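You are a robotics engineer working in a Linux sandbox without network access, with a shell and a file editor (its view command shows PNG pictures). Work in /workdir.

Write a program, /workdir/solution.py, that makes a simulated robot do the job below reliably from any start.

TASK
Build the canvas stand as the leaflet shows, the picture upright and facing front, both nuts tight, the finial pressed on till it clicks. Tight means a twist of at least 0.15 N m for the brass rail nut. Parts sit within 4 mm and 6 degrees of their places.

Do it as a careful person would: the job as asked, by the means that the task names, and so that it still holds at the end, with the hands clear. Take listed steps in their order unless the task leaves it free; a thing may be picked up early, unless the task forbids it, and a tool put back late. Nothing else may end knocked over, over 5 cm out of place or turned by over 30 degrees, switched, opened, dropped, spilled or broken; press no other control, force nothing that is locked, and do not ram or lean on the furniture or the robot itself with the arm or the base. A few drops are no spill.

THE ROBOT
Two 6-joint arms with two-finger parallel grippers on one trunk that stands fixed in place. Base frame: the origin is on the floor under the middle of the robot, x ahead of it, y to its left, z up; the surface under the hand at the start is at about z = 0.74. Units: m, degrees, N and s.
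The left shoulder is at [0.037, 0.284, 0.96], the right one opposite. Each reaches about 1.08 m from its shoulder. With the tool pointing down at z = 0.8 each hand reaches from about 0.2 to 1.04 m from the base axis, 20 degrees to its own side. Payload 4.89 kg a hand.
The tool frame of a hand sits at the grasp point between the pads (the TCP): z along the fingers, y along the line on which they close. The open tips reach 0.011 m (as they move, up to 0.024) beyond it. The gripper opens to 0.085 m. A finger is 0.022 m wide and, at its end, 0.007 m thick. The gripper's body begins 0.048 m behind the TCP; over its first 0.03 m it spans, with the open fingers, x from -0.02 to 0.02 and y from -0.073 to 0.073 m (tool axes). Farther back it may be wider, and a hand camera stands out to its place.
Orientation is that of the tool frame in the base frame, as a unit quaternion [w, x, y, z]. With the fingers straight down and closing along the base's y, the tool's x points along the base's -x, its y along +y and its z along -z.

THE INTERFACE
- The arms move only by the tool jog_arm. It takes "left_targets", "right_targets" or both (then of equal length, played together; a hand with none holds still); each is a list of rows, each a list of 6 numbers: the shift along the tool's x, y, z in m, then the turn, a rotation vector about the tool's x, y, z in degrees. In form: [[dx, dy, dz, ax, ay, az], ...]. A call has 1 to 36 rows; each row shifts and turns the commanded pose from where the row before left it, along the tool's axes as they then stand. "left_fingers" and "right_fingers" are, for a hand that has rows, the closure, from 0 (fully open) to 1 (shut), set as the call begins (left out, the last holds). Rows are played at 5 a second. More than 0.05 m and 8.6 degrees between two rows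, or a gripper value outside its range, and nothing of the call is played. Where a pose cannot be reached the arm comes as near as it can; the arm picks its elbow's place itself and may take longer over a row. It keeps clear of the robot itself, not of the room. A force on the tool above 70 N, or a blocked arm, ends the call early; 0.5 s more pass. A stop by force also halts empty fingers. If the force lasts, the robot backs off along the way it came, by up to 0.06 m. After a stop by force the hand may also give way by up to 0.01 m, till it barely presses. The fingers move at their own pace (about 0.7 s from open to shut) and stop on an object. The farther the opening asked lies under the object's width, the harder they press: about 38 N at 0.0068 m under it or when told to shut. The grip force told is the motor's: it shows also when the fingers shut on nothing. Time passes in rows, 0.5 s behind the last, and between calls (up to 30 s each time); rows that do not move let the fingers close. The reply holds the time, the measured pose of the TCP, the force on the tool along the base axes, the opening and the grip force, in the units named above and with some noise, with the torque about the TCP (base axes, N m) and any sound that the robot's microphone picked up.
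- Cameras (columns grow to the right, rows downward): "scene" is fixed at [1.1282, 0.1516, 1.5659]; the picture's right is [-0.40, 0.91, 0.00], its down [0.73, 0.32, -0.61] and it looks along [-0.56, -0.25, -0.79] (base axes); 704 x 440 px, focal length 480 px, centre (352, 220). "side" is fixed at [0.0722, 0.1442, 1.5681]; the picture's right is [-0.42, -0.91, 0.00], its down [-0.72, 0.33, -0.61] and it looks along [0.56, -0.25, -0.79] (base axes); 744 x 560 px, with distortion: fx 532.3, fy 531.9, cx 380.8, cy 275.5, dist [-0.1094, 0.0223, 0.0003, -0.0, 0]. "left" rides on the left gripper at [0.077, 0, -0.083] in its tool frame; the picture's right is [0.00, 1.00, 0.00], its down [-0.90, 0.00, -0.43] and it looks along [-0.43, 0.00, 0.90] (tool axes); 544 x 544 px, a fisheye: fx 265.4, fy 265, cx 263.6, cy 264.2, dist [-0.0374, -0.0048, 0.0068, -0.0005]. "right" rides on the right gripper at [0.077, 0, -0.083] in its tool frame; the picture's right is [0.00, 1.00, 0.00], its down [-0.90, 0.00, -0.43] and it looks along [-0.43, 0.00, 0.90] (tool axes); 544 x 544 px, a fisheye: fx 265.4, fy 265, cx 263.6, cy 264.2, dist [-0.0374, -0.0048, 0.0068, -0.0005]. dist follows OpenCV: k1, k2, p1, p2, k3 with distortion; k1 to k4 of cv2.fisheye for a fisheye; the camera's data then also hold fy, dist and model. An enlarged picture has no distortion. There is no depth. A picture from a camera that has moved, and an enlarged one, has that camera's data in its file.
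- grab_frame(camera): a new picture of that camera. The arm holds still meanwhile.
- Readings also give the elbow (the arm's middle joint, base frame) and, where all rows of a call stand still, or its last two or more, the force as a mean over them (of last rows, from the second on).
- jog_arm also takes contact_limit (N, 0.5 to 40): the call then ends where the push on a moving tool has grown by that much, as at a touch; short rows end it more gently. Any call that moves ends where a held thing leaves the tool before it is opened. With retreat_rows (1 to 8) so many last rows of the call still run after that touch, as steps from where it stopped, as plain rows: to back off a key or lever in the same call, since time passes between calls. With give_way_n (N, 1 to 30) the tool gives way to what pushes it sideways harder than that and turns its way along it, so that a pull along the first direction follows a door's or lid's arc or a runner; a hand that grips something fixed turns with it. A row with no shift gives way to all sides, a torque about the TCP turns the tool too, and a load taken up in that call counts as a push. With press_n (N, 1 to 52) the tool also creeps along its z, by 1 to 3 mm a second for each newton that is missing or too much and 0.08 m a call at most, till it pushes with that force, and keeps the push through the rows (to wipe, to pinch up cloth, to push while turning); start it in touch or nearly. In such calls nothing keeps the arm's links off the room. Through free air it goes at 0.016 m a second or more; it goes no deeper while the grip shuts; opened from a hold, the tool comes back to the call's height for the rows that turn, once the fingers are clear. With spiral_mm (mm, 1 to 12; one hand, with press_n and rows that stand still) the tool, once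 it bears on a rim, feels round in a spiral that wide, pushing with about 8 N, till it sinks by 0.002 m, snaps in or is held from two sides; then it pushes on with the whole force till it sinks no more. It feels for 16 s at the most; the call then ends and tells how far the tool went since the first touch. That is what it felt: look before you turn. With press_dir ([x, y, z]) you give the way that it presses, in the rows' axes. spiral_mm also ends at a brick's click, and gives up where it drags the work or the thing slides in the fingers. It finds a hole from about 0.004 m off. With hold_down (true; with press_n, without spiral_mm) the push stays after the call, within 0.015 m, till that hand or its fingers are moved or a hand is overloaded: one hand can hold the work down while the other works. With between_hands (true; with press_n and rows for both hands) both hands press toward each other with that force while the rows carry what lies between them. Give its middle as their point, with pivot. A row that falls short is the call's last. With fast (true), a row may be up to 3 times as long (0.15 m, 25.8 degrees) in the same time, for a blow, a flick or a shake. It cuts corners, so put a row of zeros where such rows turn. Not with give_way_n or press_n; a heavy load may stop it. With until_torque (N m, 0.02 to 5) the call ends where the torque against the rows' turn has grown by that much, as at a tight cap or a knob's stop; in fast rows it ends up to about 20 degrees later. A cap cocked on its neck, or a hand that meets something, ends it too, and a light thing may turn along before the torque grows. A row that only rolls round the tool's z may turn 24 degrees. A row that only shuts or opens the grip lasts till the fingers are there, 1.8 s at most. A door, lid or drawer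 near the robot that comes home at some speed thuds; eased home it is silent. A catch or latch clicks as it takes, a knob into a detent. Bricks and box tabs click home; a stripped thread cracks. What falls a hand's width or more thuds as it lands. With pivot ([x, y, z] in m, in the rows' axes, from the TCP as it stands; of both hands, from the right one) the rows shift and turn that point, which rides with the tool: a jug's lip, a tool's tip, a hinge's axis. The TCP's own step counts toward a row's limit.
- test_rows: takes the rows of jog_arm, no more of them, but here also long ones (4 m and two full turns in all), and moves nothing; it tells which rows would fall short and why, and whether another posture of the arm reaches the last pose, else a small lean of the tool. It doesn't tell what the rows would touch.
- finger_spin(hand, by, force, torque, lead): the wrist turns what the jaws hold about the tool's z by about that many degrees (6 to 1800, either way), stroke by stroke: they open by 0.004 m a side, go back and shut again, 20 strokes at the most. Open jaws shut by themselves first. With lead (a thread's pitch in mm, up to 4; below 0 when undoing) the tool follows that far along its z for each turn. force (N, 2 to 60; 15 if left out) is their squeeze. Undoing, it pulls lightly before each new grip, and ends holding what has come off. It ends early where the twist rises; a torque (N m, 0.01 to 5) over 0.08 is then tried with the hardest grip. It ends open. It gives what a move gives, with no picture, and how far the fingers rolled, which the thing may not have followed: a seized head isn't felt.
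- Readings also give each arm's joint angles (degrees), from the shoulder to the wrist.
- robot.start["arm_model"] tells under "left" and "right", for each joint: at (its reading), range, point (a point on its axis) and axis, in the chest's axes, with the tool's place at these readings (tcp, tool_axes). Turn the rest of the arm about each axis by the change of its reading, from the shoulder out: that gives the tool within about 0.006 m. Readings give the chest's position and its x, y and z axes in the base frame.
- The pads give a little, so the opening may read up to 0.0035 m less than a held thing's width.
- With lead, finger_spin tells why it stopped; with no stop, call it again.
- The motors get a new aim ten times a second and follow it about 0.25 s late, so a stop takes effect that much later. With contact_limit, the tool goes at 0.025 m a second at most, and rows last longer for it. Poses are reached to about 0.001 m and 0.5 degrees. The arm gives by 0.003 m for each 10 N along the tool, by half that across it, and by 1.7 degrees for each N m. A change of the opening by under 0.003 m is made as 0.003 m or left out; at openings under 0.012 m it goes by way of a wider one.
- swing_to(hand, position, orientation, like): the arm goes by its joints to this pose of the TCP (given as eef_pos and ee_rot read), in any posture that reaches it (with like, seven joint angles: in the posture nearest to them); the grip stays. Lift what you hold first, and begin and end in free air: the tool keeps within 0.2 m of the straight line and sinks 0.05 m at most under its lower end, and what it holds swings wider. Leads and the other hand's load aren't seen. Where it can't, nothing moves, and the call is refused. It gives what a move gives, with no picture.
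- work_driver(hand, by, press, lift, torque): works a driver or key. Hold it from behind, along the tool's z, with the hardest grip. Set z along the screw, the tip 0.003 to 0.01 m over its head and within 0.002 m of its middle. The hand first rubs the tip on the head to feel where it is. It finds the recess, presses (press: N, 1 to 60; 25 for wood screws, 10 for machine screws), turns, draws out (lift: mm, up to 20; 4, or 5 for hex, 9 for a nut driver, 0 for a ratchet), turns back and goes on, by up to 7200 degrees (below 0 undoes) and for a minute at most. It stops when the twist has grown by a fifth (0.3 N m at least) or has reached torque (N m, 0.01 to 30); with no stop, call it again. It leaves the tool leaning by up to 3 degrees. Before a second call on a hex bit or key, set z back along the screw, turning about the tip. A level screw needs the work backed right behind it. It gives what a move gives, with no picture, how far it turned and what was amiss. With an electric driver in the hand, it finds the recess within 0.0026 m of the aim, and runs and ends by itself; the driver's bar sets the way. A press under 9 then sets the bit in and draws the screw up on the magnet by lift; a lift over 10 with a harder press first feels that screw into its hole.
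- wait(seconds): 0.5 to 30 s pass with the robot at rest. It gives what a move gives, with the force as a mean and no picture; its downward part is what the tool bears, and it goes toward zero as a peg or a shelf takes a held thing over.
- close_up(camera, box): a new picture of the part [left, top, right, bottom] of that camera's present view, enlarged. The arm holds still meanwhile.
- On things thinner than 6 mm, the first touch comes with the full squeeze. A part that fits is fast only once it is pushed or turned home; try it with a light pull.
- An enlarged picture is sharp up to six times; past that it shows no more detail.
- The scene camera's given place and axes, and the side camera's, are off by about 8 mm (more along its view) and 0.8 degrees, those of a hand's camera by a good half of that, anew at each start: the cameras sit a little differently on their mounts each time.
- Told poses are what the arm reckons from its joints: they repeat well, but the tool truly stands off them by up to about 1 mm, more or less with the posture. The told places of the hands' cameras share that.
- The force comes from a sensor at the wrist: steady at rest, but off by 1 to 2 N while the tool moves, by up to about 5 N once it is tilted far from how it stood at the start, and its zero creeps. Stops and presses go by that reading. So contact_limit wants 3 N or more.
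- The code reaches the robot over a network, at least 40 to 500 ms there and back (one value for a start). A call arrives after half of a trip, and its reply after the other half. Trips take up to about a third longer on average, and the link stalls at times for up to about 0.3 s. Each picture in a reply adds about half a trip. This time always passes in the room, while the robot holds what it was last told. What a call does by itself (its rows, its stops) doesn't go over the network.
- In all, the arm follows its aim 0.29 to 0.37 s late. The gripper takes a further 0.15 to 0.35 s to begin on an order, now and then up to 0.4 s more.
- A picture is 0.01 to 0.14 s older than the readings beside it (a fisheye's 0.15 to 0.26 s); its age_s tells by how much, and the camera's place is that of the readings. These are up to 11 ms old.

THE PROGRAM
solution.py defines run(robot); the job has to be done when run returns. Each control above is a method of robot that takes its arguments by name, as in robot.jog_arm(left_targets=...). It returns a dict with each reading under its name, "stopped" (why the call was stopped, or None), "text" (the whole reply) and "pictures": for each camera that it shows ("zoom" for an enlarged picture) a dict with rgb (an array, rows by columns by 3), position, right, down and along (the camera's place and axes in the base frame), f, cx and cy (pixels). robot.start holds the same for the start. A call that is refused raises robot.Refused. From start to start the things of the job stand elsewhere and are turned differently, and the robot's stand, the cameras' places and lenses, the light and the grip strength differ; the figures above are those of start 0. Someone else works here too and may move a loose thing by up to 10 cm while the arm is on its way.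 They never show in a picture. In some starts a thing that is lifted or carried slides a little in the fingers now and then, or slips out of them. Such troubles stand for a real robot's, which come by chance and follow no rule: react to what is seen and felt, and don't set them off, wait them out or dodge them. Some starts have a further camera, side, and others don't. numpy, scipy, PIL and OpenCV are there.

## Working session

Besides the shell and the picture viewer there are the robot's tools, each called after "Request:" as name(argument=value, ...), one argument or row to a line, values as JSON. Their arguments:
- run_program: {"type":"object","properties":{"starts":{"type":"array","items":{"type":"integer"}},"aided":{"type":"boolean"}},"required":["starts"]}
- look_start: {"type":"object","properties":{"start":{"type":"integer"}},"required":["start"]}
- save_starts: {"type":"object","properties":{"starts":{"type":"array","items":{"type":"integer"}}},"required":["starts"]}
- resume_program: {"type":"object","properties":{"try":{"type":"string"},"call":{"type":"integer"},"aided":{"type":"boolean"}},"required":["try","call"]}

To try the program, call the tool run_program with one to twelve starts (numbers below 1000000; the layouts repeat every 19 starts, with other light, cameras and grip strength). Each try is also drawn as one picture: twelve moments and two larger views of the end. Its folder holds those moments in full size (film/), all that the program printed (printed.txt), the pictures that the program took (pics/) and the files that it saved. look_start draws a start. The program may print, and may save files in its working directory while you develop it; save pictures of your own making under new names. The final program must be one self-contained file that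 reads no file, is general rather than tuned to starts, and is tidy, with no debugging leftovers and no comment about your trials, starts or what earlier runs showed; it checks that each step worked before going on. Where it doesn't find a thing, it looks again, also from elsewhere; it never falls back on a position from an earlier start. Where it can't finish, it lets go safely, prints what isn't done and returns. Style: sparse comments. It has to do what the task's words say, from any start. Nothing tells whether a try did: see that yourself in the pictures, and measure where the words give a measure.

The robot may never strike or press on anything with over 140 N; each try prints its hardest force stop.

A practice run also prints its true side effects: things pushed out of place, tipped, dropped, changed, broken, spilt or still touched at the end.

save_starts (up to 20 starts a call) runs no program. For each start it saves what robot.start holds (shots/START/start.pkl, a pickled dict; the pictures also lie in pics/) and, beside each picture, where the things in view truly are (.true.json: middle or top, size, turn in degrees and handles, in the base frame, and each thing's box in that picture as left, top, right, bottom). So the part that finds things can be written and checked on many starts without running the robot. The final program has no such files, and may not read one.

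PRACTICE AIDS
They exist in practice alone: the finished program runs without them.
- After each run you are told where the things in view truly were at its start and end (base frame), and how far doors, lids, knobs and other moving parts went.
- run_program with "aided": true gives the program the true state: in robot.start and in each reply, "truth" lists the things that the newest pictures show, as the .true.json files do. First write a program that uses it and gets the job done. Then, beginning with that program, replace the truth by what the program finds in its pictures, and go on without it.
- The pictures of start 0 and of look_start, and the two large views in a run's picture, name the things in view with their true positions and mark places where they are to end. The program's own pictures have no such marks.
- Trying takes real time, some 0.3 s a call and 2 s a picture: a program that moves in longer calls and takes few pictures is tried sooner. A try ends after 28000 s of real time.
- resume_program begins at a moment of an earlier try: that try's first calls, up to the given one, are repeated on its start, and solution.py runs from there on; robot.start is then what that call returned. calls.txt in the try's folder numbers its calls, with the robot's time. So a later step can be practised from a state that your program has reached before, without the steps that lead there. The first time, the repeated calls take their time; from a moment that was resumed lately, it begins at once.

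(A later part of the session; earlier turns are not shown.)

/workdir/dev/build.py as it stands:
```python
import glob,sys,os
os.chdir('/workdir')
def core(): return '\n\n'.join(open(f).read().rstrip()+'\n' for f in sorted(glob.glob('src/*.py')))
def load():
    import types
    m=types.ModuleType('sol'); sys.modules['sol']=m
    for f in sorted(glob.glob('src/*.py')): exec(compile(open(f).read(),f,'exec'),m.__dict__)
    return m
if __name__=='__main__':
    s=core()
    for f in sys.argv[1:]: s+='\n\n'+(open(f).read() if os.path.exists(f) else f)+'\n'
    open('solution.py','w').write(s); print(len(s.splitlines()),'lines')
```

```bash
cd /workdir; sed -n 250,480p src/g_job.py; cat dev/hooks.py dev/drops.py
```

```text
        self.watcher, nut, arm.held = None, arm.held, None
        height = np.clip(seat.distance(nut), 0, seat.rims[0])
        for _ in range(5):
            nut.put(seat.before(height), self.foot)
            coaxial = frame(carry(nut.pose, arm.grasp.T[:3, 3]), seat.inward, arm.T[:3, 1])
            if norm(offset(arm.T, coaxial)) > 1.5:
                arm.fingers(arm.grasp.width + OPENING)
                arm.line(coaxial, 2, 1, contact_limit=6)
            reply = self.call('finger_spin', hand=arm.name, by=900, force=15, torque=NUT_TORQUE, lead=1)
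            tight, height = 'torque asked' in (reply['stopped'] or ''), max(height - 2.5, 0)
            if tight:
                break
        self.withdraw(arm)
        return tight

    def click(self, arm, seat, snaps):
        """Presses the finial on till it is heard to snap: in the grip first, then with shut fingers on its top."""
        for force in (seat.push, seat.push + 10):
            if self.snaps == snaps:
                self.press(arm, seat, force)
        self.release(arm, self.foot)
        if self.snaps == snaps:
            arm.fingers(0)
            above = frame(carry(seat.pose, (24 + fingertip(0) + 14) * Z), seat.inward, arm.T[:3, 1])
            arm.line(above, 5, 1, contact_limit=8)
            arm.nudge(45 * seat.inward, 2, contact_limit=40)
            arm.line(backed(above, 30), 12)
            arm.fingers(arm.grasp.width + OPENING)
        return self.snaps > snaps

    def insert(self, arm, seat):
        """Takes the held part home, lets go of it, and tells whether it is fast."""
        part, snaps = arm.held, self.snaps
        for rim in seat.rims:
            if seat.distance(part) > rim - 3:
                self.thread(arm, seat, rim)
        if seat.shape.name == 'nut':
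            return self.screw(arm, seat)
        if seat.shape.name == 'finial':
            return self.click(arm, seat, snaps)
        self.push_home(arm, seat)
        self.release(arm, self.foot)
        return True

    def find_on_seat(self, seat, part, views=()):
        """Looks for the part in its seat or on the way there, from elsewhere too if need be."""
        before, points = part.pose, np.r_[self.mouth(seat, 0, 40), carry(seat.pose, seat.shape.corners)]
        starts = [inv(self.foot.pose) @ seat.before(d) for d in np.arange(0, seat.rims[0] + 8, 6)]
        part.put(part.pose, self.foot)
        for way in (None, Z - self.foot.pose[:3, 1], Z + 0.5 * self.foot.pose[:3, 0]):
            if way is not None:
                views = [self.inspect(points, 150 + seat.shape.radius * np.array([1.2, 1.8, 2.6]), along(way), ignore=[part])]
            knob = seat.knob(part, 3)
            if views and sure(refit(views, [knob, *self.second_camera(views)], self.things, starts)):
                self.observe(views, knob)
                return True
        part.put(before, self.foot)
        return False

    def regrip(self, seat, part, shunned):
        """Takes hold of a part that is on the stand but not home."""
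        grips = [g for g in part.shape.grips if seat.suits(g)]
        moves = [Move(cost + g.cost + 2 * shunned.count((arm, id(g))), arm, part, g) for arm in self.arms
                 for cost, g in zip(self.grip_costs(arm, part, [part.pose, seat.pose], grips, -seat.inward, 10).sum(0), grips)]
        move = min(moves, key=lambda m: m.cost)
        if not np.isfinite(move.cost):
            raise Trouble('no hand gets at the %s on the stand' % part.shape.name)
        return move

    def orient(self, canvas):
        """Turns the canvas's frame so that the picture is on its front, with the purple sky at the top."""
        T = canvas.pose
        first = np.sign((self.foot.middle - canvas.middle) @ T[:3, 1] + 1e3 * T[2, 1])
        for side in (first, -first):
            normal = side * T[:3, 1] + 0.7 * Z
            view = self.inspect(carry(T, canvas.shape.corners), (300, 360, 430), along(normal), ignore=[canvas])
            if not sure(refit([view], [lying(canvas, 4)], self.things)):
                raise Missing('the canvas is not where it was')
            shown, upright = picture(view, canvas)
            if shown:
                behind = carry(inv(canvas.pose), view.camera[:3, 3])[1] > 0
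                canvas.T = canvas.T @ shift(*canvas.shape.middle) @ turn(0, 180 * (not upright), 0) @ turn(0, 0, 180 * behind)
                canvas.T = canvas.T @ shift(*-canvas.shape.middle)
                canvas.settle()
                return
        raise Trouble('no picture shows on the canvas')

    def find_stand(self):
        view = self.inspect(patch(self.foot.middle, 260), (450, 400, 520), ignore=self.stand(), aim=18)
        if not sure(refit([view], [lying(self.foot, 3)], self.things)):
            area = box((-130, 130), (-130, 130), (-1, 1), self.foot.T)
            foot, score = self.locate(self.foot.shape, [view], area, [t for t in self.things if t not in self.stand()], pitch=6)
            if score.share > 0.4 and score.worst > 0.25:
                self.foot.T = foot.T

    def unload(self, seat):
        """Takes a held part off the stand and back to where it came from; failing that, lets go of it low."""
        for arm in [a for a in self.arms if a.held]:
            part = arm.held
            astray = norm(part.pose[:3, 3] - seat.before(seat.distance(part))[:3, 3])
            try:
                if astray < 12 and seat.distance(part) < seat.rims[0] + HOVER:
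                    arm.nudge((seat.distance(part) - seat.rims[0] - HOVER) * seat.inward, 4, contact_limit=15)
                self.set_down(arm, arm.source)
            except Slipped:
                raise
            except Trouble:
                arm.nudge(-400 * Z, 5, contact_limit=5)
                self.release(arm, self.table)
                raise Missing('the %s could not be taken back' % part.shape.name)

    def attempt(self, seat, shunned, seed):
        """One go at the seat, or one move toward it."""
        if seat.shape.name in self.missing():
            self.sweep(True)
        parts = [t for t in self.things if t.shape is seat.shape and not t.seat]
        if not parts:
            raise Trouble('no %s was found' % seat.shape.name)
        self.busy = next((t for t in parts if t.parent is self.foot), parts[0])
        engaged = self.busy.parent is self.foot
        if seat.shape.name == 'canvas' and not engaged:
            self.orient(self.busy)
        move = self.regrip(seat, self.busy, shunned) if engaged else self.plan(seat, parts, shunned, seed)
        arm, part, source = move.arm, move.part, move.arm.source
        self.busy, self.tried = part, (arm, id(move.grip))
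        if not move.grip.width:
            return self.drag(move)
        self.grasp(move)
        if engaged:
            arm.source = source
            self.post_watcher(arm, seat)
        else:
            arm.nudge(LIFT * Z, 12)
            if move.stroke:
                self.rake(arm, *move.stroke)
            if move.stop is not None:
                return self.set_down(arm, move.stop)
            self.approach(arm, seat)
        fast = self.insert(arm, seat)
        points = np.r_[self.mouth(seat, 0, 40), carry(seat.pose, seat.shape.corners)]
        if not self.find_on_seat(seat, part, self.look(*[(a, points) for a in (arm, self.watcher) if a])):
            raise Missing('the %s is not in its place' % part.shape.name)
        if fast and seat.holds(part, 3):
            seat.part, part.seat = part, seat

    def recover(self, seat, trouble):
        """Frees the hands and finds out where things are."""
        part = self.busy
        try:
            self.unload(seat)
        except (Slipped, Missing) as worse:
            trouble = worse
        if isinstance(trouble, Slipped):
            arm = self.tried[0]
            arm.fingers(arm.grasp.width + OPENING)
            if arm.room(arm.solve(backed(arm.T, 60)), arm.outline(), self.obstacles(part))[0] > 0:
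                arm.line(backed(arm.T, 60), 12)
            near = norm(part.pose[:3, 3] - seat.before(seat.distance(part))[:3, 3]) < 30
            if near and self.find_on_seat(seat, part):
                return
        if isinstance(trouble, (Slipped, Missing)):
            self.refind(part)
        else:
            self.find_stand()

    def step(self, seat):
        shunned, reasons, trouble, self.busy, self.tried = [], [], None, None, None
        for count in range(16):
            try:
                if trouble:
                    self.recover(seat, trouble)
                trouble = None
                self.attempt(seat, shunned, count)
            except Trouble as error:
                print('Setback:', error)
                trouble = error
                if not isinstance(error, Slipped):
                    shunned.append(self.tried)
                    reasons.append(str(error))
                    if reasons.count(str(error)) == 4:
                        break
            if seat.part:
                return
        raise Trouble('the %s could not be fitted' % seat.shape.name)

    def review(self):
        """The seats whose parts are seen to be out of place."""
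        points = np.concatenate([carry(t.pose, t.shape.corners) for t in self.stand()])
        views = [self.inspect(points, (330, 400, 480), along(self.foot.pose[:3, :3] @ way), ignore=self.stand())
                 for way in ((0.7, -1, 0.7), (-0.7, -1, 0.7))]
        knobs = [lying(self.foot, 3, 1, 0.2)] + [s.knob(s.part, 2) for s in self.seats]
        scores = fit(views, self.stand(), knobs + [Knob(views[1].tools[views[1].arm], 2 * self.slack)], self.things)
        return [s for s in self.seats if sure(scores[s.part]) and not s.holds(s.part, 4)
                or scores[s.part].share < 0.25 and sum(len(v.visible(s.part, self.things)) for v in views) > 40]

    def build(self):
        self.survey()
        self.seats = leaflet_steps(self.foot)
        for seat in self.seats:
            self.step(seat)
        for seat in self.review():
            print('Not sure that the %s is still in its place.' % seat.shape.name)

    def stand_clear(self):
        for arm in self.arms:
            try:
                self.unload(next(s for s in self.seats if not s.part)) if arm.held else None
            except Trouble as trouble:
                print('While letting go:', trouble)
            try:
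                self.go(arm, arm.rest)
            except Trouble as trouble:
                print('While drawing back:', trouble)


def run(robot):
    job = Job(robot)
    try:
        job.build()
        print('The canvas stand is built.')
    except Exception as trouble:
        left = [s.shape.name for s in job.seats if not s.part] or LOOSE
        print('Stopped: %s. Not fitted: %s.' % (trouble, ', '.join(left)))
    job.stand_clear()
# ---- dev hooks (not in the final program)
import pickle as _pk, time as _tm, os as _os, traceback as _tb
np.set_printoptions(precision=1, suppress=True, linewidth=220)
_LOG = open('log.txt', 'w') if not globals().get('OFFLINE') else None
_S = dict(clock=0, nv=0, nf=0, ncall=0, cell=None, t0=_tm.time())
def log(*a):
    t = '%6.1f c%d ' % (_S['clock'], _S['ncall']) + ' '.join(str(x) for x in a)
    if _LOG: _LOG.write(t + '\n'); _LOG.flush()
    else: __import__("builtins").print(t)
def tname(b):
    return b.shape.name if hasattr(b, 'shape') else getattr(b, 'name', 'lens' if isinstance(b.parent, Arm) else 'tool')
def dump_state(c):
    def ref(p): return ('arm', p.name) if isinstance(p, Arm) else ('table',) if p is c.table else ('thing', c.things.index(p))
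    return dict(slack=c.slack, fisheye=[{k: v for k, v in a.fisheye.items() if k != 'rgb'} for a in c.arms], table=c.table.T, mat=tuple(c.mat), clutter=[tuple(s) for s in c.clutter],
                things=[dict(name=t.shape.name, T=t.T, parent=ref(t.parent), up=t.up, level=t.level, seat=t.seat and 1 + c.seats.index(t.seat)) for t in c.things],
                arms=[dict(T=a.T, q=a.q, width=a.width, lens=a.lens.T, trim=a.trim, grasp=a.grasp and tuple(a.grasp)) for a in c.arms])
def load_state(c, d, arms=True):
    c.table.T = d['table']; c.mat = Solid(*d['mat']); c.clutter = [Solid(*s) for s in d['clutter']]
    c.things = [Thing(SHAPES[t['name']], t['T'], c.table) for t in d['things']]
    c.foot = c.things[0] if c.things else None; c.slack = d.get('slack', c.slack); c.seats = leaflet_steps(c.foot) if c.foot else []
    for a, e in zip(c.arms, d['arms']):
        a.lens.T = e['lens']; a.grasp = e['grasp'] and Grip(*e['grasp']); a.held = None
        if arms: a.T, a.q, a.width, a.trim = e['T'], e['q'], e['width'], e['trim']
    for t, e in zip(c.things, d['things']):
        p = e['parent']; t.up, t.level = e['up'], e['level']
        if p[0] == 'arm': t.parent = c.arms[p[1] == 'right']; t.parent.held = t
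        if p[0] == 'thing': t.parent = c.things[p[1]]
        if e['seat']:
            t.seat = c.seats[e['seat'] - 1]; t.seat.part = t
def overlay(view, things, around, reach=0.9):
    im = cv2.resize(view.raw, None, fx=1.5, fy=1.5, interpolation=cv2.INTER_CUBIC)
    for t in things:
        e = view.visible(t, around)
        if len(e) < 1: continue
        m = view.match(t.chain(view.tools)[-1][1], e, reach)
        for uv, g in zip(view.project(m.points), m.good):
            cv2.circle(im, tuple(int(((x + .5) * 1.5 - .5) * 8) for x in uv), 11, (0, 255, 0) if g else (255, 0, 60), -1, 16, 3)
    return im
def save_jpg(name, im): cv2.imwrite(name, im[..., ::-1], [1, 88])
_vi = View.__init__
def _vinit(self, arm, picture, tools, hands):
    _vi(self, arm, picture, tools, hands); self.raw = np.ascontiguousarray(picture['rgb']); self.id = _S['nv']; _S['nv'] += 1; _S['ncall'] += 1
    if _LOG:
        d = {k: v for k, v in picture.items() if k != 'rgb'}; d['png'] = cv2.imencode('.png', self.raw)[1]
        _pk.dump(dict(picture=d, arm=arm.name, state=dump_state(arm.cell)), open('v%03d.pkl' % self.id, 'wb'))
        log('view', self.id, arm.name, 'f', self.f, 'eye', self.camera[:3, 3], 'faint %.1f' % self.faint, 'cam-tcp', offset(arm.T, self.told)[:3])
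View.__init__ = _vinit
_fit = fit; _quiet = [0]
def fit(views, things, knobs, around, *a, **k):
    t0 = _tm.process_time(); before = [kn.body.T for kn in knobs]; r = _fit(views, things, knobs, around, *a, **k)
    if not _quiet[0]:
        log('fit', _S['nf'], 'views', [v.id for v in views], ' '.join('%s(%.2f %.2f %d)' % (tname(t), *r[t]) for t in things), '%.1fs' % (_tm.process_time() - t0))
        log('      ', ' '.join('%s%s' % (tname(kn.body), np.array2string(kn.value(), precision=2, floatmode='fixed', sign='+').replace(' ', ',')) for kn in knobs))
        if _LOG:
            for v in views: save_jpg('f%03d_%03d.jpg' % (_S['nf'], v.id), overlay(v, things, around))
        _S['nf'] += 1
    return r
_loc = Cell.locate
def _locate(self, shape, views, area, known, *a, **k):
    t0 = _tm.process_time(); _quiet[0] += 1
    try: t, s = _loc(self, shape, views, area, known, *a, **k)
    finally: _quiet[0] -= 1
    log('locate', shape.name, [v.id for v in views], '(%.2f %.2f %d)' % tuple(s), t and t.middle, t and t.pose[:3, 0].round(2).tolist(), t and t.up, '%.1fs' % (_tm.process_time() - t0))
    return t, s
Cell.locate = _locate
_call = Cell.call
def _ccall(self, tool, **k):
    _S['cell'] = self; r = _call(self, tool, **k)
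    if tool == 'close_up':
        if 'heard' in r['text']: log('   close_up', r['text'][-200:])
        return r
    _S['clock'] = r['clock']; _S['ncall'] += 1
    h = k.get('hand') or ('left' if 'left_targets' in k else 'right'); a = self.arms[h == 'right']
    rows = np.array(k.get(h + '_targets', [[0] * 6])); extra = {x: y for x, y in k.items() if 'targets' not in x}
    tail = [l for l in r['text'].split('\n') if not l.startswith(('left_', 'right_', 'chest', 'clock')) and 'joints allow a turn' not in l]
    log('  ', tool, h[0], len(rows), 'd', rows[:, :3].sum(0) * 1000, extra or '', '->', a.T[:3, 3], 'F', a.force, 'M', r[h + '_wrist_torque'], 'w %.1f/%.0f' % (a.width, a.squeeze),
        ' '.join(tail).replace('the force on the tool changed by as much as was asked; the commanded pose now lies on the row\'s line, as far along as the tool got', 'TOUCH'))
    return r
Cell.call = _ccall
def wrap(cls, name, show=lambda self, r, *a, **k: ''):
    f = getattr(cls, name)
    def g(self, *a, **k):
        t0 = _tm.process_time()
        try: r = f(self, *a, **k)
        except Trouble as e:
            log('!!', name, type(e).__name__, e); raise
        log(name, show(self, r, *a, **k), '%.1fs' % (_tm.process_time() - t0)); return r
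    setattr(cls, name, g)
wrap(Cell, 'vantage', lambda s, r, *a, **k: '%s %s' % (r[0].name, r[1].round()))
wrap(Arm, 'route', lambda s, r, *a, **k: '%s %d legs' % (s.name, len(r)))
wrap(Cell, 'find_mat', lambda s, r, *a, **k: '%s %s' % (s.mat.T[:3, 3], s.mat.half))

def _mv(s, mv, *a, **k):
    P = mv.part.pose @ mv.spin @ mv.grip.T
    return '%s %s cost %.1f w %.0f at %s z %s cam %s skew %d stop %s' % (mv.part.shape.name, mv.arm.name, mv.cost, mv.grip.width, mv.grip.T[:3, 3], P[:3, 2], P[:3, 0], mv.skew, mv.stop is not None and (carry(mv.stop, mv.part.shape.middle), mv.stop[2, :3], mv.stroke and mv.stroke[2:]))
wrap(Planner, 'plan', _mv)
def _rel(s, r, arm, seat, *a, **k):
    return '%s seat->part ' % (r,) + np.array2string(offset(seat.pose, arm.held.pose), precision=2) + ' slid %s foot %s' % (offset(arm.grasp.T, inv(arm.held.T)), s.foot.T[:3, 3])
wrap(Job, 'measure', _rel)
wrap(Job, 'find_on_seat', lambda s, r, seat, part, *a: '%s %s seat->part %s holds %s' % (part.shape.name, r, np.array2string(offset(seat.pose, part.pose), precision=2), seat.holds(part, 3)))
wrap(Job, 'regrip', _mv)
wrap(Job, 'review', lambda s, r: str([x.shape.name for x in r]) + ''.join('\n   %-8s seat %s foot %s' % (x.shape.name, offset(x.pose, x.part.pose), offset(s.foot.pose @ x.nominal, x.part.pose)) for x in s.seats))
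for _n in ('grasp', 'set_down', 'thread', 'sight', 'refind', 'find_stand', 'unload', 'approach', 'orient', 'recover', 'drag', 'rake'): wrap(Job, _n)
for _n in ('screw', 'click'): wrap(Job, _n, lambda s, r, *a: str(r))
wrap(Arm, 'travel', lambda s, r, *a, **k: s.name)
_refit = refit
def refit(views, knobs, around, *a):
    t0 = _tm.process_time(); _quiet[0] += 1; t = knobs[0].body; before = t.T
    try: r = _refit(views, knobs, around, *a)
    finally: _quiet[0] -= 1
    log('refit', _S['nf'], 'views', [v.id for v in views], '%s(%.2f %.2f %d)' % (tname(t), *r), 'by', offset(before @ knobs[0].pivot, t.T @ knobs[0].pivot), '%.1fs' % (_tm.process_time() - t0))
    if _LOG and (not sure(r) or len(knobs) == 1):
        for v in views: save_jpg('f%03d_%03d.jpg' % (_S['nf'], v.id), overlay(v, [t], around))
    _S['nf'] += 1
    return r
_step = Job.step
def _jstep(self, seat):
    k = self.seats.index(seat)
    if seat.part: return
    if k >= globals().get('UPTO', 99): raise Trouble('dev stop')
    if k == 0: mark(self, 0)
    _step(self, seat); mark(self, k + 1)
Job.step = _jstep
_build = Job.build
def _jbuild(self):
    try: _build(self)
    except Trouble: raise
    except Exception: log(_tb.format_exc()); _print('EXC', _tb.format_exc()[-300:]); raise
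Job.build = _jbuild
_print = print
def print(*a):
    log('PRINT', *a); _print('[%d c%d]' % (_S['clock'], _S['ncall']), *a)
def mark(c, name):
    _pk.dump(dict(dump_state(c), call=_S['ncall']), open('state_%s.pkl' % name, 'wb')); log('== MARK', name, 'call', _S['ncall'])
def resumed(robot, blob):
    import base64, types
    d = _pk.loads(base64.b64decode(blob)); _S['ncall'] = d['call']
    start = dict(robot.start); start['pictures'] = {n: dict(f, rgb=np.zeros((544, 544, 3), np.uint8)) for n, f in zip(('left', 'right'), d['fisheye'])}
    class R:
        def __getattr__(s, n): return start if n == 'start' else getattr(robot, n)
    c = Job(R()); load_state(c, d); return c

_pic = picture
def picture(view, canvas):
    r = _pic(view, canvas); log('picture', view.id, r); return r

_run = run
def run(robot):
    global Job
    try:
        if 'BLOB' in globals():
            c = resumed(robot, BLOB); c.survey = lambda: None
            globals()['leaflet_steps'] = lambda foot: c.seats
            Job = lambda robot: c
        _run(robot)
    except Exception as e:
        log(_tb.format_exc()); _print('EXC', repr(e))
    _print(_S['clock'], 'calls', _S['ncall'], 'cpu %.0f wall %.0f' % (_tm.process_time(), _tm.time() - _S['t0']))
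# ---- dev: forced drops, to practise recoveries
_DP = globals().get('DROP', 0.25); _SPARE = globals().get('SPARE', ('canvas',))
_g0 = Job.grasp
def _grasp(self, move):
    _g0(self, move)
    rng = _S.setdefault('rng', np.random.default_rng(int(self.robot.start['pictures']['left']['rgb'].sum() + 1000 * abs(self.foot.T[0, 3]))))
    seen = _S.setdefault('dropped', [])
    key = next(i for i, s in enumerate(self.seats) if not s.part)
    _S['drop'] = None
    if key not in seen and move.part.shape.name not in _SPARE and not move.stroke and move.part.parent is not self.foot:
        seen.append(key)
        if rng.random() < (_DP[move.part.shape.name] if isinstance(_DP, dict) else _DP): _S['drop'] = int(rng.integers(2, 30))
Job.grasp = _grasp
_p0 = Arm.play
def _play(self, poses, **options):
    if self.held and _S.get('drop') is not None and not options:
        if _S['drop'] < len(poses):
            i, _S['drop'] = _S['drop'], None
            if i: _p0(self, poses[:i])
            log('FORCED DROP', self.held.shape.name, self.held.middle)
            _p0(self, (poses[i:] + poses[-1:] * 4)[:4], **{self.name + '_fingers': float(np.clip(1 - (self.width + 6) / 85.5, 0, 1))})
            return _p0(self, poses[i + 4:] or poses[-1:])
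        _S['drop'] -= len(poses)
    return _p0(self, poses, **options)
Arm.play = _play
```

```bash
cd /workdir; for s in 105 124 116; do echo "=== $s"; grep '!!\|PRINT\|FORCED\|MARK' runs/023_start$s/log.txt | cut -c1-170 | tail -42; done
```

```text
=== 105
 133.3 c37 == MARK 0 call 37
 228.3 c82 == MARK 1 call 82
 237.5 c87 !! sight Missing the upright is not where it was
 240.3 c88 !! grasp Missing the upright is not where it was
 240.3 c88 PRINT Setback: the upright is not where it was
 343.9 c137 == MARK 2 call 137
 432.8 c180 == MARK 3 call 180
 451.3 c188 FORCED DROP peg [558.9 -66.4 781. ]
 453.1 c189 PRINT Setback: the part left the fingers
 502.6 c202 !! sight Missing the peg is not where it was
 502.6 c202 !! drag Missing the peg is not where it was
 502.6 c202 PRINT Setback: the peg is not where it was
 540.6 c213 !! sight Missing the peg is not where it was
 543.4 c214 !! drag Missing the peg is not where it was
 543.4 c214 PRINT Setback: the peg is not where it was
 580.1 c225 !! sight Missing the peg is not where it was
 583.0 c226 !! drag Missing the peg is not where it was
 583.0 c226 PRINT Setback: the peg is not where it was
 620.6 c237 !! sight Missing the peg is not where it was
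 623.4 c238 !! drag Missing the peg is not where it was
 623.4 c238 PRINT Setback: the peg is not where it was
 623.4 c238 PRINT Stopped: the peg could not be fitted. Not fitted: peg, ledge, rail, nut, nut, mast, canvas, clamp, pot, finial.
=== 124
 119.8 c38 == MARK 0 call 38
 204.2 c81 == MARK 1 call 81
 271.5 c125 == MARK 2 call 125
 347.6 c167 == MARK 3 call 167
 433.8 c211 == MARK 4 call 211
 457.8 c220 FORCED DROP ledge [ 505.5 -109.6  785.3]
 459.5 c221 PRINT Setback: the part left the fingers
 553.0 c263 == MARK 5 call 263
 622.7 c287 !! sight Missing the rail is not where it was
 622.7 c287 !! grasp Missing the rail is not where it was
 622.7 c287 PRINT Setback: the rail is not where it was
 756.8 c324 !! sight Missing the rail is not where it was
 756.8 c324 !! grasp Missing the rail is not where it was
 756.8 c324 PRINT Setback: the rail is not where it was
 771.7 c330 !! plan Trouble no grip gets the rail to its place
 771.7 c330 PRINT Setback: no grip gets the rail to its place
 877.5 c357 !! sight Missing the rail is not where it was
 877.5 c357 !! grasp Missing the rail is not where it was
 877.5 c357 PRINT Setback: the rail is not where it was
 974.9 c386 !! sight Missing the rail is not where it was
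 974.9 c386 !! grasp Missing the rail is not where it was
 974.9 c386 PRINT Setback: the rail is not where it was
 974.9 c386 PRINT Stopped: the rail could not be fitted. Not fitted: rail, nut, nut, mast, canvas, clamp, pot, finial.
=== 116
 141.1 c40 == MARK 0 call 40
 190.6 c68 == MARK 1 call 68
 214.7 c78 PRINT Setback: the part left the fingers
 299.0 c115 == MARK 2 call 115
 321.0 c123 FORCED DROP peg [644.5   4.6 813.8]
 322.8 c124 !! travel Slipped the part left the fingers
 322.8 c124 !! set_down Slipped the part left the fingers
 322.8 c124 PRINT Setback: the part left the fingers
 410.1 c165 == MARK 3 call 165
 506.6 c209 == MARK 4 call 209
 533.9 c219 FORCED DROP ledge [369.5 -55.3 927.6]
 535.7 c220 !! travel Slipped the part left the fingers
 535.7 c220 !! approach Slipped the part left the fingers
 535.7 c220 PRINT Setback: the part left the fingers
1267.5 c318 PRINT Setback: no ledge was found
1603.7 c365 PRINT Setback: no ledge was found
1966.6 c413 PRINT Setback: no ledge was found
2352.6 c461 PRINT Setback: no ledge was found
2352.6 c461 PRINT Stopped: the ledge could not be fitted. Not fitted: ledge, rail, nut, nut, mast, canvas, clamp, pot, finial.
```

```bash
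cd /workdir; for s in 122 123 125; do echo "=== $s"; grep '!!\|PRINT\|FORCED\|MARK' runs/023_start$s/log.txt | cut -c1-170 | tail -32; done; cat dev/rng.sh dev/lg.sh; ls runs/023_start105 | grep -v '^[vf][0-9]' 
```

```text
=== 122
 137.8 c40 == MARK 0 call 40
 162.4 c49 FORCED DROP upright [740.1 -92.1 892.1]
 164.2 c50 !! travel Slipped the part left the fingers
 164.2 c50 !! approach Slipped the part left the fingers
 164.2 c50 PRINT Setback: the part left the fingers
 244.2 c87 == MARK 1 call 87
 255.3 c90 !! sight Missing the upright is not where it was
 255.3 c90 !! drag Missing the upright is not where it was
 255.3 c90 PRINT Setback: the upright is not where it was
 339.8 c126 == MARK 2 call 126
 365.1 c135 FORCED DROP peg [757.6   9.1 809. ]
 366.8 c136 !! travel Slipped the part left the fingers
 366.8 c136 !! set_down Slipped the part left the fingers
 366.8 c136 PRINT Setback: the part left the fingers
 443.6 c174 == MARK 3 call 174
 527.8 c217 == MARK 4 call 217
 554.1 c227 FORCED DROP ledge [ 457.7  -63.1 1041.1]
 555.9 c228 !! travel Slipped the part left the fingers
 555.9 c228 !! approach Slipped the part left the fingers
 555.9 c228 PRINT Setback: the part left the fingers
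 630.3 c245 !! travel Slipped the part left the fingers
 630.3 c245 !! approach Slipped the part left the fingers
 630.3 c245 PRINT Setback: the part left the fingers
 697.5 c257 !! plan Trouble no grip gets the ledge to its place
 697.5 c257 PRINT Setback: no grip gets the ledge to its place
 714.1 c259 !! plan Trouble no grip gets the ledge to its place
 714.1 c259 PRINT Setback: no grip gets the ledge to its place
 714.1 c260 !! plan Trouble no grip gets the ledge to its place
 714.1 c260 PRINT Setback: no grip gets the ledge to its place
 714.1 c261 !! plan Trouble no grip gets the ledge to its place
 714.1 c261 PRINT Setback: no grip gets the ledge to its place
 714.1 c261 PRINT Stopped: the ledge could not be fitted. Not fitted: ledge, rail, nut, nut, mast, canvas, clamp, pot, finial.
=== 123
 125.6 c38 == MARK 0 call 38
 170.4 c66 == MARK 1 call 66
 215.7 c96 == MARK 2 call 96
 288.9 c139 == MARK 3 call 139
 374.5 c182 == MARK 4 call 182
 440.2 c217 == MARK 5 call 217
 459.4 c227 FORCED DROP rail [944.7  77.3 898.5]
 461.1 c228 !! travel Slipped the part left the fingers
 461.1 c228 !! approach Slipped the part left the fingers
 461.1 c228 PRINT Setback: the part left the fingers
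 880.3 c302 PRINT Setback: no rail was found
1134.5 c341 PRINT Setback: no rail was found
1311.8 c375 PRINT Setback: no rail was found
1548.4 c411 PRINT Setback: no rail was found
1548.4 c411 PRINT Stopped: the rail could not be fitted. Not fitted: rail, nut, nut, mast, canvas, clamp, pot, finial.
=== 125
 130.2 c38 == MARK 0 call 38
 182.9 c67 == MARK 1 call 67
 279.4 c110 == MARK 2 call 110
 283.9 c111 !! route NoWay no free way for the left arm
 283.9 c111 !! travel NoWay no free way for the left arm
 402.2 c154 == MARK 3 call 154
 435.9 c166 !! set_down Slipped the part left the fingers
 435.9 c166 PRINT Setback: the part left the fingers
 515.5 c203 == MARK 4 call 203
 591.8 c238 == MARK 5 call 238
 695.8 c281 == MARK 6 call 281
 720.1 c290 FORCED DROP nut [ 617.8 -129.  1015. ]
 721.9 c291 !! travel Slipped the part left the fingers
 721.9 c291 !! approach Slipped the part left the fingers
 721.9 c291 PRINT Setback: the part left the fingers
 974.5 c329 == MARK 7 call 329
 974.5 c329 !! plan Trouble no grip gets the nut to its place
 974.5 c329 PRINT Setback: no grip gets the nut to its place
1073.7 c346 !! sight Missing the nut is not where it was
1073.7 c346 !! grasp Missing the nut is not where it was
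1073.7 c346 PRINT Setback: the nut is not where it was
1415.4 c430 PRINT Setback: no nut was found
1482.1 c449 !! vantage Trouble no place to look from
1482.1 c449 PRINT Setback: no place to look from
1552.9 c468 !! vantage Trouble no place to look from
1552.9 c468 PRINT Setback: no place to look from
1619.5 c486 !! vantage Trouble no place to look from
1619.5 c486 PRINT Setback: no place to look from
1759.1 c526 PRINT Setback: no nut was found
1830.7 c544 !! vantage Trouble no place to look from
1830.7 c544 PRINT Setback: no place to look from
1830.7 c544 PRINT Stopped: the nut could not be fitted. Not fitted: nut, mast, canvas, clamp, pot, finial.
#!/bin/bash
# rng.sh RUN c0 c1 : compact log between calls
W=${W:-200} /workdir/dev/lg.sh $1 | awk -v a=$2 -v b=$3 '{n=substr($2,2)+0} n>=a && n<=b' | grep -v " fit \|^ *[0-9.]* c[0-9]* [a-z]*\[\| vantage\| travel [lr]\| sight$\| grasp$" | sed -E 's/^ *[0-9.]+ //'
#!/bin/bash
# lg.sh RUN [from-pattern] [to-pattern]
f=/workdir/runs/$1/log.txt
sed -n "/${2:-.}/,/${3:-ZZZZ}/p" $f | grep -v " view \| route \| release \| pick  \| thread  " | sed -E 's/ [a-z]+\(0.00 1.00 0\)//g; s/ [a-z]+\[[-+]0.0[0-9](,[-+]0.0[0-9])+\]//g; s/jog_arm //; s/ +/ /g; s/M \[[^]]*\] //; s/stopped in row ([0-9]+) \([a-z]+ hand\):/row \1/; s/contact_limit/lim/; s/(_fingers.: 0...)[0-9]*/\1/; s/ [0-9.]+s$//' | cut -c1-${W:-230}
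calls.txt
film
film.png
log.txt
pics
printed.txt
solution.py
state_0.pkl
state_1.pkl
state_2.pkl
state_3.pkl
```

```bash
cd /workdir; W=220 dev/rng.sh 023_start105 186 216; cat dev/off.py; cat runs/023_start105/printed.txt | tail -20 | cut -c1-400
```

```text
c186 l 7 d [ 0.3 1. 27.7] {'lim': 5} -> [568.3 -49.7 766.5] F [ 2.2 -1.5 0.1] w 22.8/0 
c187 l 1 d [0 0 0] {'left_fingers': 0.90} -> [568.5 -49.6 766.6] F [ 2.6 -1.3 0.1] w 14.9/17 
c188 l 2 d [-16. 0. -15.] -> [568.5 -49.8 788.6] F [ 2.2 -1.5 -0.5] w 14.9/17 
c188 FORCED DROP peg [558.9 -66.4 781. ]
c189 l 4 d [-24. -0.1 -22.7] {'left_fingers': 0.75} -> [568.5 -49.5 821.7] F [ 2.1 -1.7 -0.5] w 20.8/0 
c189 PRINT Setback: the part left the fingers
c189 unload
c190 l 1 d [0 0 0] {'left_fingers': 0.73} -> [568.5 -49.5 821.6] F [ 2. -1.7 -0.7] w 23.8/0 
c191 l 5 d [ 0. 0. -60.] -> [590.5 -11.6 863.1] F [ 2.1 -1.7 -0.7] w 23.8/0 
c192 l 23 d [ 336. 246.1 -604.1] -> [ 527. 583.7 1246.3] F [-0.3 0.2 -0.6] w 23.8/0 
c193 r 15 d [310.6 232. -79.5] -> [ 554.5 76.6 1004. ] F [ 0.5 -1.2 -0.7] w 25.7/0 
c195 r 7 d [ -1.1 -119.9 6.8] -> [ 612.7 -25.1 1031.9] F [ 0.1 -0.5 -1.4] w 25.7/0 
c196 refit 117 views [69, 70] peg(0.68 0.62 72) by [ 0. -0. -0. 0. -0. 0.]
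c196 refit 118 views [69, 70] peg(0.57 0.42 46) by [-1.3 -0.5 -0. 0. 0. -6.1]
c196 locate peg [69, 70] (0.68 0.62 72) [548. -47.1 746.1] [0.0, -0.0, 1.0] [1. 0. 0.]
c197 r 17 d [ 118.7 -593. -199. ] -> [ 529.1 -584.3 1245.3] F [-0.6 -0.2 -1.1] w 25.7/0 
c198 l 23 d [-395.6 -346.1 587.6] -> [616.7 -61.9 821. ] F [ 1.8 -0.2 0.3] w 23.8/0 
c199 refit 119 views [69, 70, 71] peg(0.46 0.42 58) by [ 0. 0. 0. -0. -0. 0.]
c199 refit 120 views [69, 70, 71] peg(0.59 0.35 70) by [-0. 0. -0.1 -0.3 0.2 0. ]
c199 refit 121 views [69, 70, 71] peg(0.50 0.25 45) by [ 0. -0. 0. 0. -0. 0.]
c199 refit 122 views [69, 70, 71] peg(0.77 0.67 119) by [ -1.8 -0.7 -0.9 3.9 -10.6 0. ]
c199 locate peg [69, 70, 71] (0.77 0.67 119) [547.6 -46.4 747.3] [-0.32, -0.19, 0.93] [0.9 0.4 0. ]
c199 refind
c199 recover
c199 plan peg left cost 0.0 w 0 at [28.1 9. 20.2] z [ 0.5 0. -0.9] cam [-0.9 -0. -0.5] skew 0 stop (array([566.8, -30.3, 747.3]), array([0.9, 0.4, 0. ]), None)
c200 l 1 d [0 0 0] {'left_fingers': 1.0} -> [616.2 -61.6 821.7] F [ 2. -0.2 0.7] w 0.0/23 
c201 l 21 d [ 77.5 -24.1 -8.1] -> [509. -47.5 837.7] F [-0.2 0.1 -3.3] w 0.0/22 
c202 refit 123 views [72] peg(0.38 0.00 5) by [ 0. 0. 0. -0. 0. 0.]
c202 refit 124 views [72] peg(0.38 0.00 5) by [ 0. 0. 0. -0. 0. 0.]
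c202 !! sight Missing the peg is not where it was
c202 !! drag Missing the peg is not where it was
c202 PRINT Setback: the peg is not where it was
c202 unload
c203 l 8 d [ -93.2 82.1 -166.6] -> [ 555.1 59.6 1021.4] F [ 0.9 -0.9 -1.3] w 0.0/23 
c205 l 6 d [ -2.4 -77.3 4.8] -> [ 559.1 -17.3 1039. ] F [-0.1 0.3 -0.6] w 0.0/22 
c206 refit 128 views [73, 74] peg(0.67 0.58 58) by [-0.9 -0.1 0. -0. -0. 3.8]
c206 refit 129 views [73, 74] peg(0.42 0.06 35) by [ 0. 0. 0. 0. -0. -0.]
c206 refit 130 views [73, 74] peg(0.42 0.00 35) by [-0. 0. -0. 0. 0. -0.]
c206 refit 131 views [73, 74] peg(0.43 0.07 43) by [-0. 0. 0. -0. -0. 0.]
c206 locate peg [73, 74] (0.67 0.58 58) [ 541. -143.2 746.2] [0.0, -0.0, 1.0] [1. 0. 0.]
c207 l 15 d [-84.2 -86.6 204.9] -> [613.9 -59. 806.1] F [ 1.4 -0.6 0.8] w 0.0/23 
c208 refit 132 views [73, 74, 75] peg(0.57 0.53 58) by [-1.1 -0.4 -0.3 0. 0. -5.1]
c208 refit 133 views [73, 74, 75] peg(0.55 0.40 52) by [-0. 3.4 -1.4 -8.1 6. 0. ]
c208 refit 134 views [73, 74, 75] peg(0.39 0.19 55) by [ 0. -0. 0. 0. -0. 0.]
c208 refit 135 views [73, 74, 75] peg(0.50 0.30 33) by [ 0. 0. 0. -0. 0. -0.]
c208 locate peg [73, 74, 75] (0.74 0.69 102) [ 541.5 -142.8 746.6] [0.0, -0.0, 1.0] [1. 0. 0.]
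c208 refind
c208 recover
c208 plan peg left cost 0.0 w 0 at [29.5 -2.5 19.2] z [ 0.5 0. -0.9] cam [-0.9 0. -0.5] skew 0 stop (array([ 565. , -134.3, 746.6]), array([1., 0., 0.]), None)
c209 l 1 d [0 0 0] {'left_fingers': 1.0} -> [614.3 -59.4 806.4] F [ 1.6 -0.4 0.8] w 0.0/23 
c210 l 21 d [198.2 -11.5 -15.7] -> [ 503.3 -142.3 836.8] F [-0.1 -0.4 -2.4] w 0.0/22 
c211 refit 136 views [76] peg(0.71 0.71 20) by [ 2.3 0.2 -0.4 -0. -0. 0.3]
c212 l 10 d [-2.1 -0.2 43.3] {'lim': 8} -> [ 527.3 -142.9 799.6] F [-0.1 -0.4 -2.6] w 0.0/23 
c213 refit 137 views [77] peg(0.65 0.43 15) by [0. 0. 0. 0. 0. 0.]
c213 refit 138 views [77] peg(0.65 0.43 15) by [0. 0. 0. 0. 0. 0.]
c213 !! sight Missing the peg is not where it was
c214 l 4 d [ 0. -0. -42.3] -> [ 505.9 -142.8 836.4] F [-0.1 -0.2 -3. ] w 0.0/22 
c214 !! drag Missing the peg is not where it was
c214 PRINT Setback: the peg is not where it was
c214 unload
c215 l 7 d [ -70.2 34. -135. ] -> [511.4 -96.8 986.6] F [ 0.1 -0.3 -1.6] w 0.0/22 
"""offline helpers: m = module with hooks; mock robot"""
import sys,pickle,os,numpy as np,cv2,time; sys.tracebacklimit=6
sys.path.insert(0,'/workdir/dev')
import build,truth
m=build.load(); m.OFFLINE=True
exec(compile(open('/workdir/dev/hooks.py').read(),'dev/hooks.py','exec'),m.__dict__)
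for f in ('hooks2',):
    if os.path.exists(f'/workdir/dev/{f}.py'): exec(compile(open(f'/workdir/dev/{f}.py').read(),f,'exec'),m.__dict__)
from scipy.spatial.transform import Rotation as Rot
class Mock:
    def __init__(s,k=0): s.start=truth.start(k); s.r=dict(s.start); s.r.update(stopped=None,text='',clock=0); s.rows=0
    def jog_arm(s,**k):
        for a in s.cell.arms:
            if a.name+'_targets' not in k: continue
            T=a.T@m.inv(a.trim); rows=k[a.name+'_targets']; assert 1<=len(rows)<=36
            for r in rows:
                r=np.array(r,float); assert m.norm(r[:3])<=.05 and m.norm(r[3:])<=8.6,r
                T=T@m.twist(r*np.repeat([1000,1],3))
            q=a.solve(T)[0]
            if np.isfinite(q).all(): s.r[a.name+'_joint angles']=np.insert(q,2,0)
            s.r[a.name+'_eef_pos']=T[:3,3]/1000; s.r[a.name+'_ee_rot']=np.roll(Rot.from_matrix(T[:3,:3]).as_quat(),1)
            s.r['clock']+=len(rows)*.2+.8
            if a.name+'_fingers' in k: s.r[a.name+'_gripper_width']=.0855*(1-k[a.name+'_fingers'])
        return s.r
def cell(k=0):
    r=Mock(k); c=getattr(m,'Job',m.Cell)(r); r.cell=c; return c
def view(c,run,i,state=True,tools=None):
    d=pickle.load(open(f'/workdir/runs/{run}/v{i:03d}.pkl','rb')); p=dict(d['picture']); p['rgb']=cv2.imdecode(p['png'],1)
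    if state: m.load_state(c,d['state'])
    else:
        for a,e in zip(c.arms,d['state']['arms']): a.T,a.q,a.width=e['T'],e['q'],e['width']
    a=c.arms[d['arm']=='right']
    v=m.View(a,p,tools or {x:m.Body(x.T) for x in c.arms},a.solids()[7:-2]+c.other(a).solids()); v.id=i; return v
def from_truth(c,k):
    c.things=[]; L=truth.load(k); out=[]
    foot=[t for t in L if t['name']=='easel foot'][0]
    L.sort(key=lambda t:(t is not foot,t['name']!='leaflet',abs(t['centre'][1]-foot['centre'][1])))
    nl=0
    for t in L:
        n=t['name'].split()[-1]; s=m.SHAPES[n]; x,y=np.array(t['centre'][:2])*1000
        if n=='leaflet':
            nl+=1
            if nl>1: continue
        T=m.shift(x,y,0)@m.turn(0,0,t['yaw'])
        if n in('upright','mast'): T=T@m.shift(0,0,s.corners[:,1].max())@m.turn(-90,0,0)@m.shift(*-s.middle)
        else: T=T@s.rests[0]
        c.things.append(m.Thing(s,T,c.table))
    c.foot=c.things[0]; lf=c.things[1].T
    fx,fy=c.foot.T[:2,3]
    c.mat=m.box((-360,360),(-175,175),(-1,1),m.shift(fx,fy+50,0)@m.turn(0,0,180))
    return c
def show(ims,out='/tmp/o.png',cols=3,scale=1,labels=None):
    from sheet import sheet; from PIL import Image
    sheet([Image.fromarray(i) for i in ims],out,cols,scale,labels)
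[240 c88] Setback: the upright is not where it was
[453 c189] Setback: the part left the fingers
[502 c202] Setback: the peg is not where it was
[543 c214] Setback: the peg is not where it was
[583 c226] Setback: the peg is not where it was
[623 c238] Setback: the peg is not where it was
[623 c238] Stopped: the peg could not be fitted. Not fitted: peg, ledge, rail, nut, nut, mast, canvas, clamp, pot, finial.
629.3 calls 239 cpu 178 wall 1659
```

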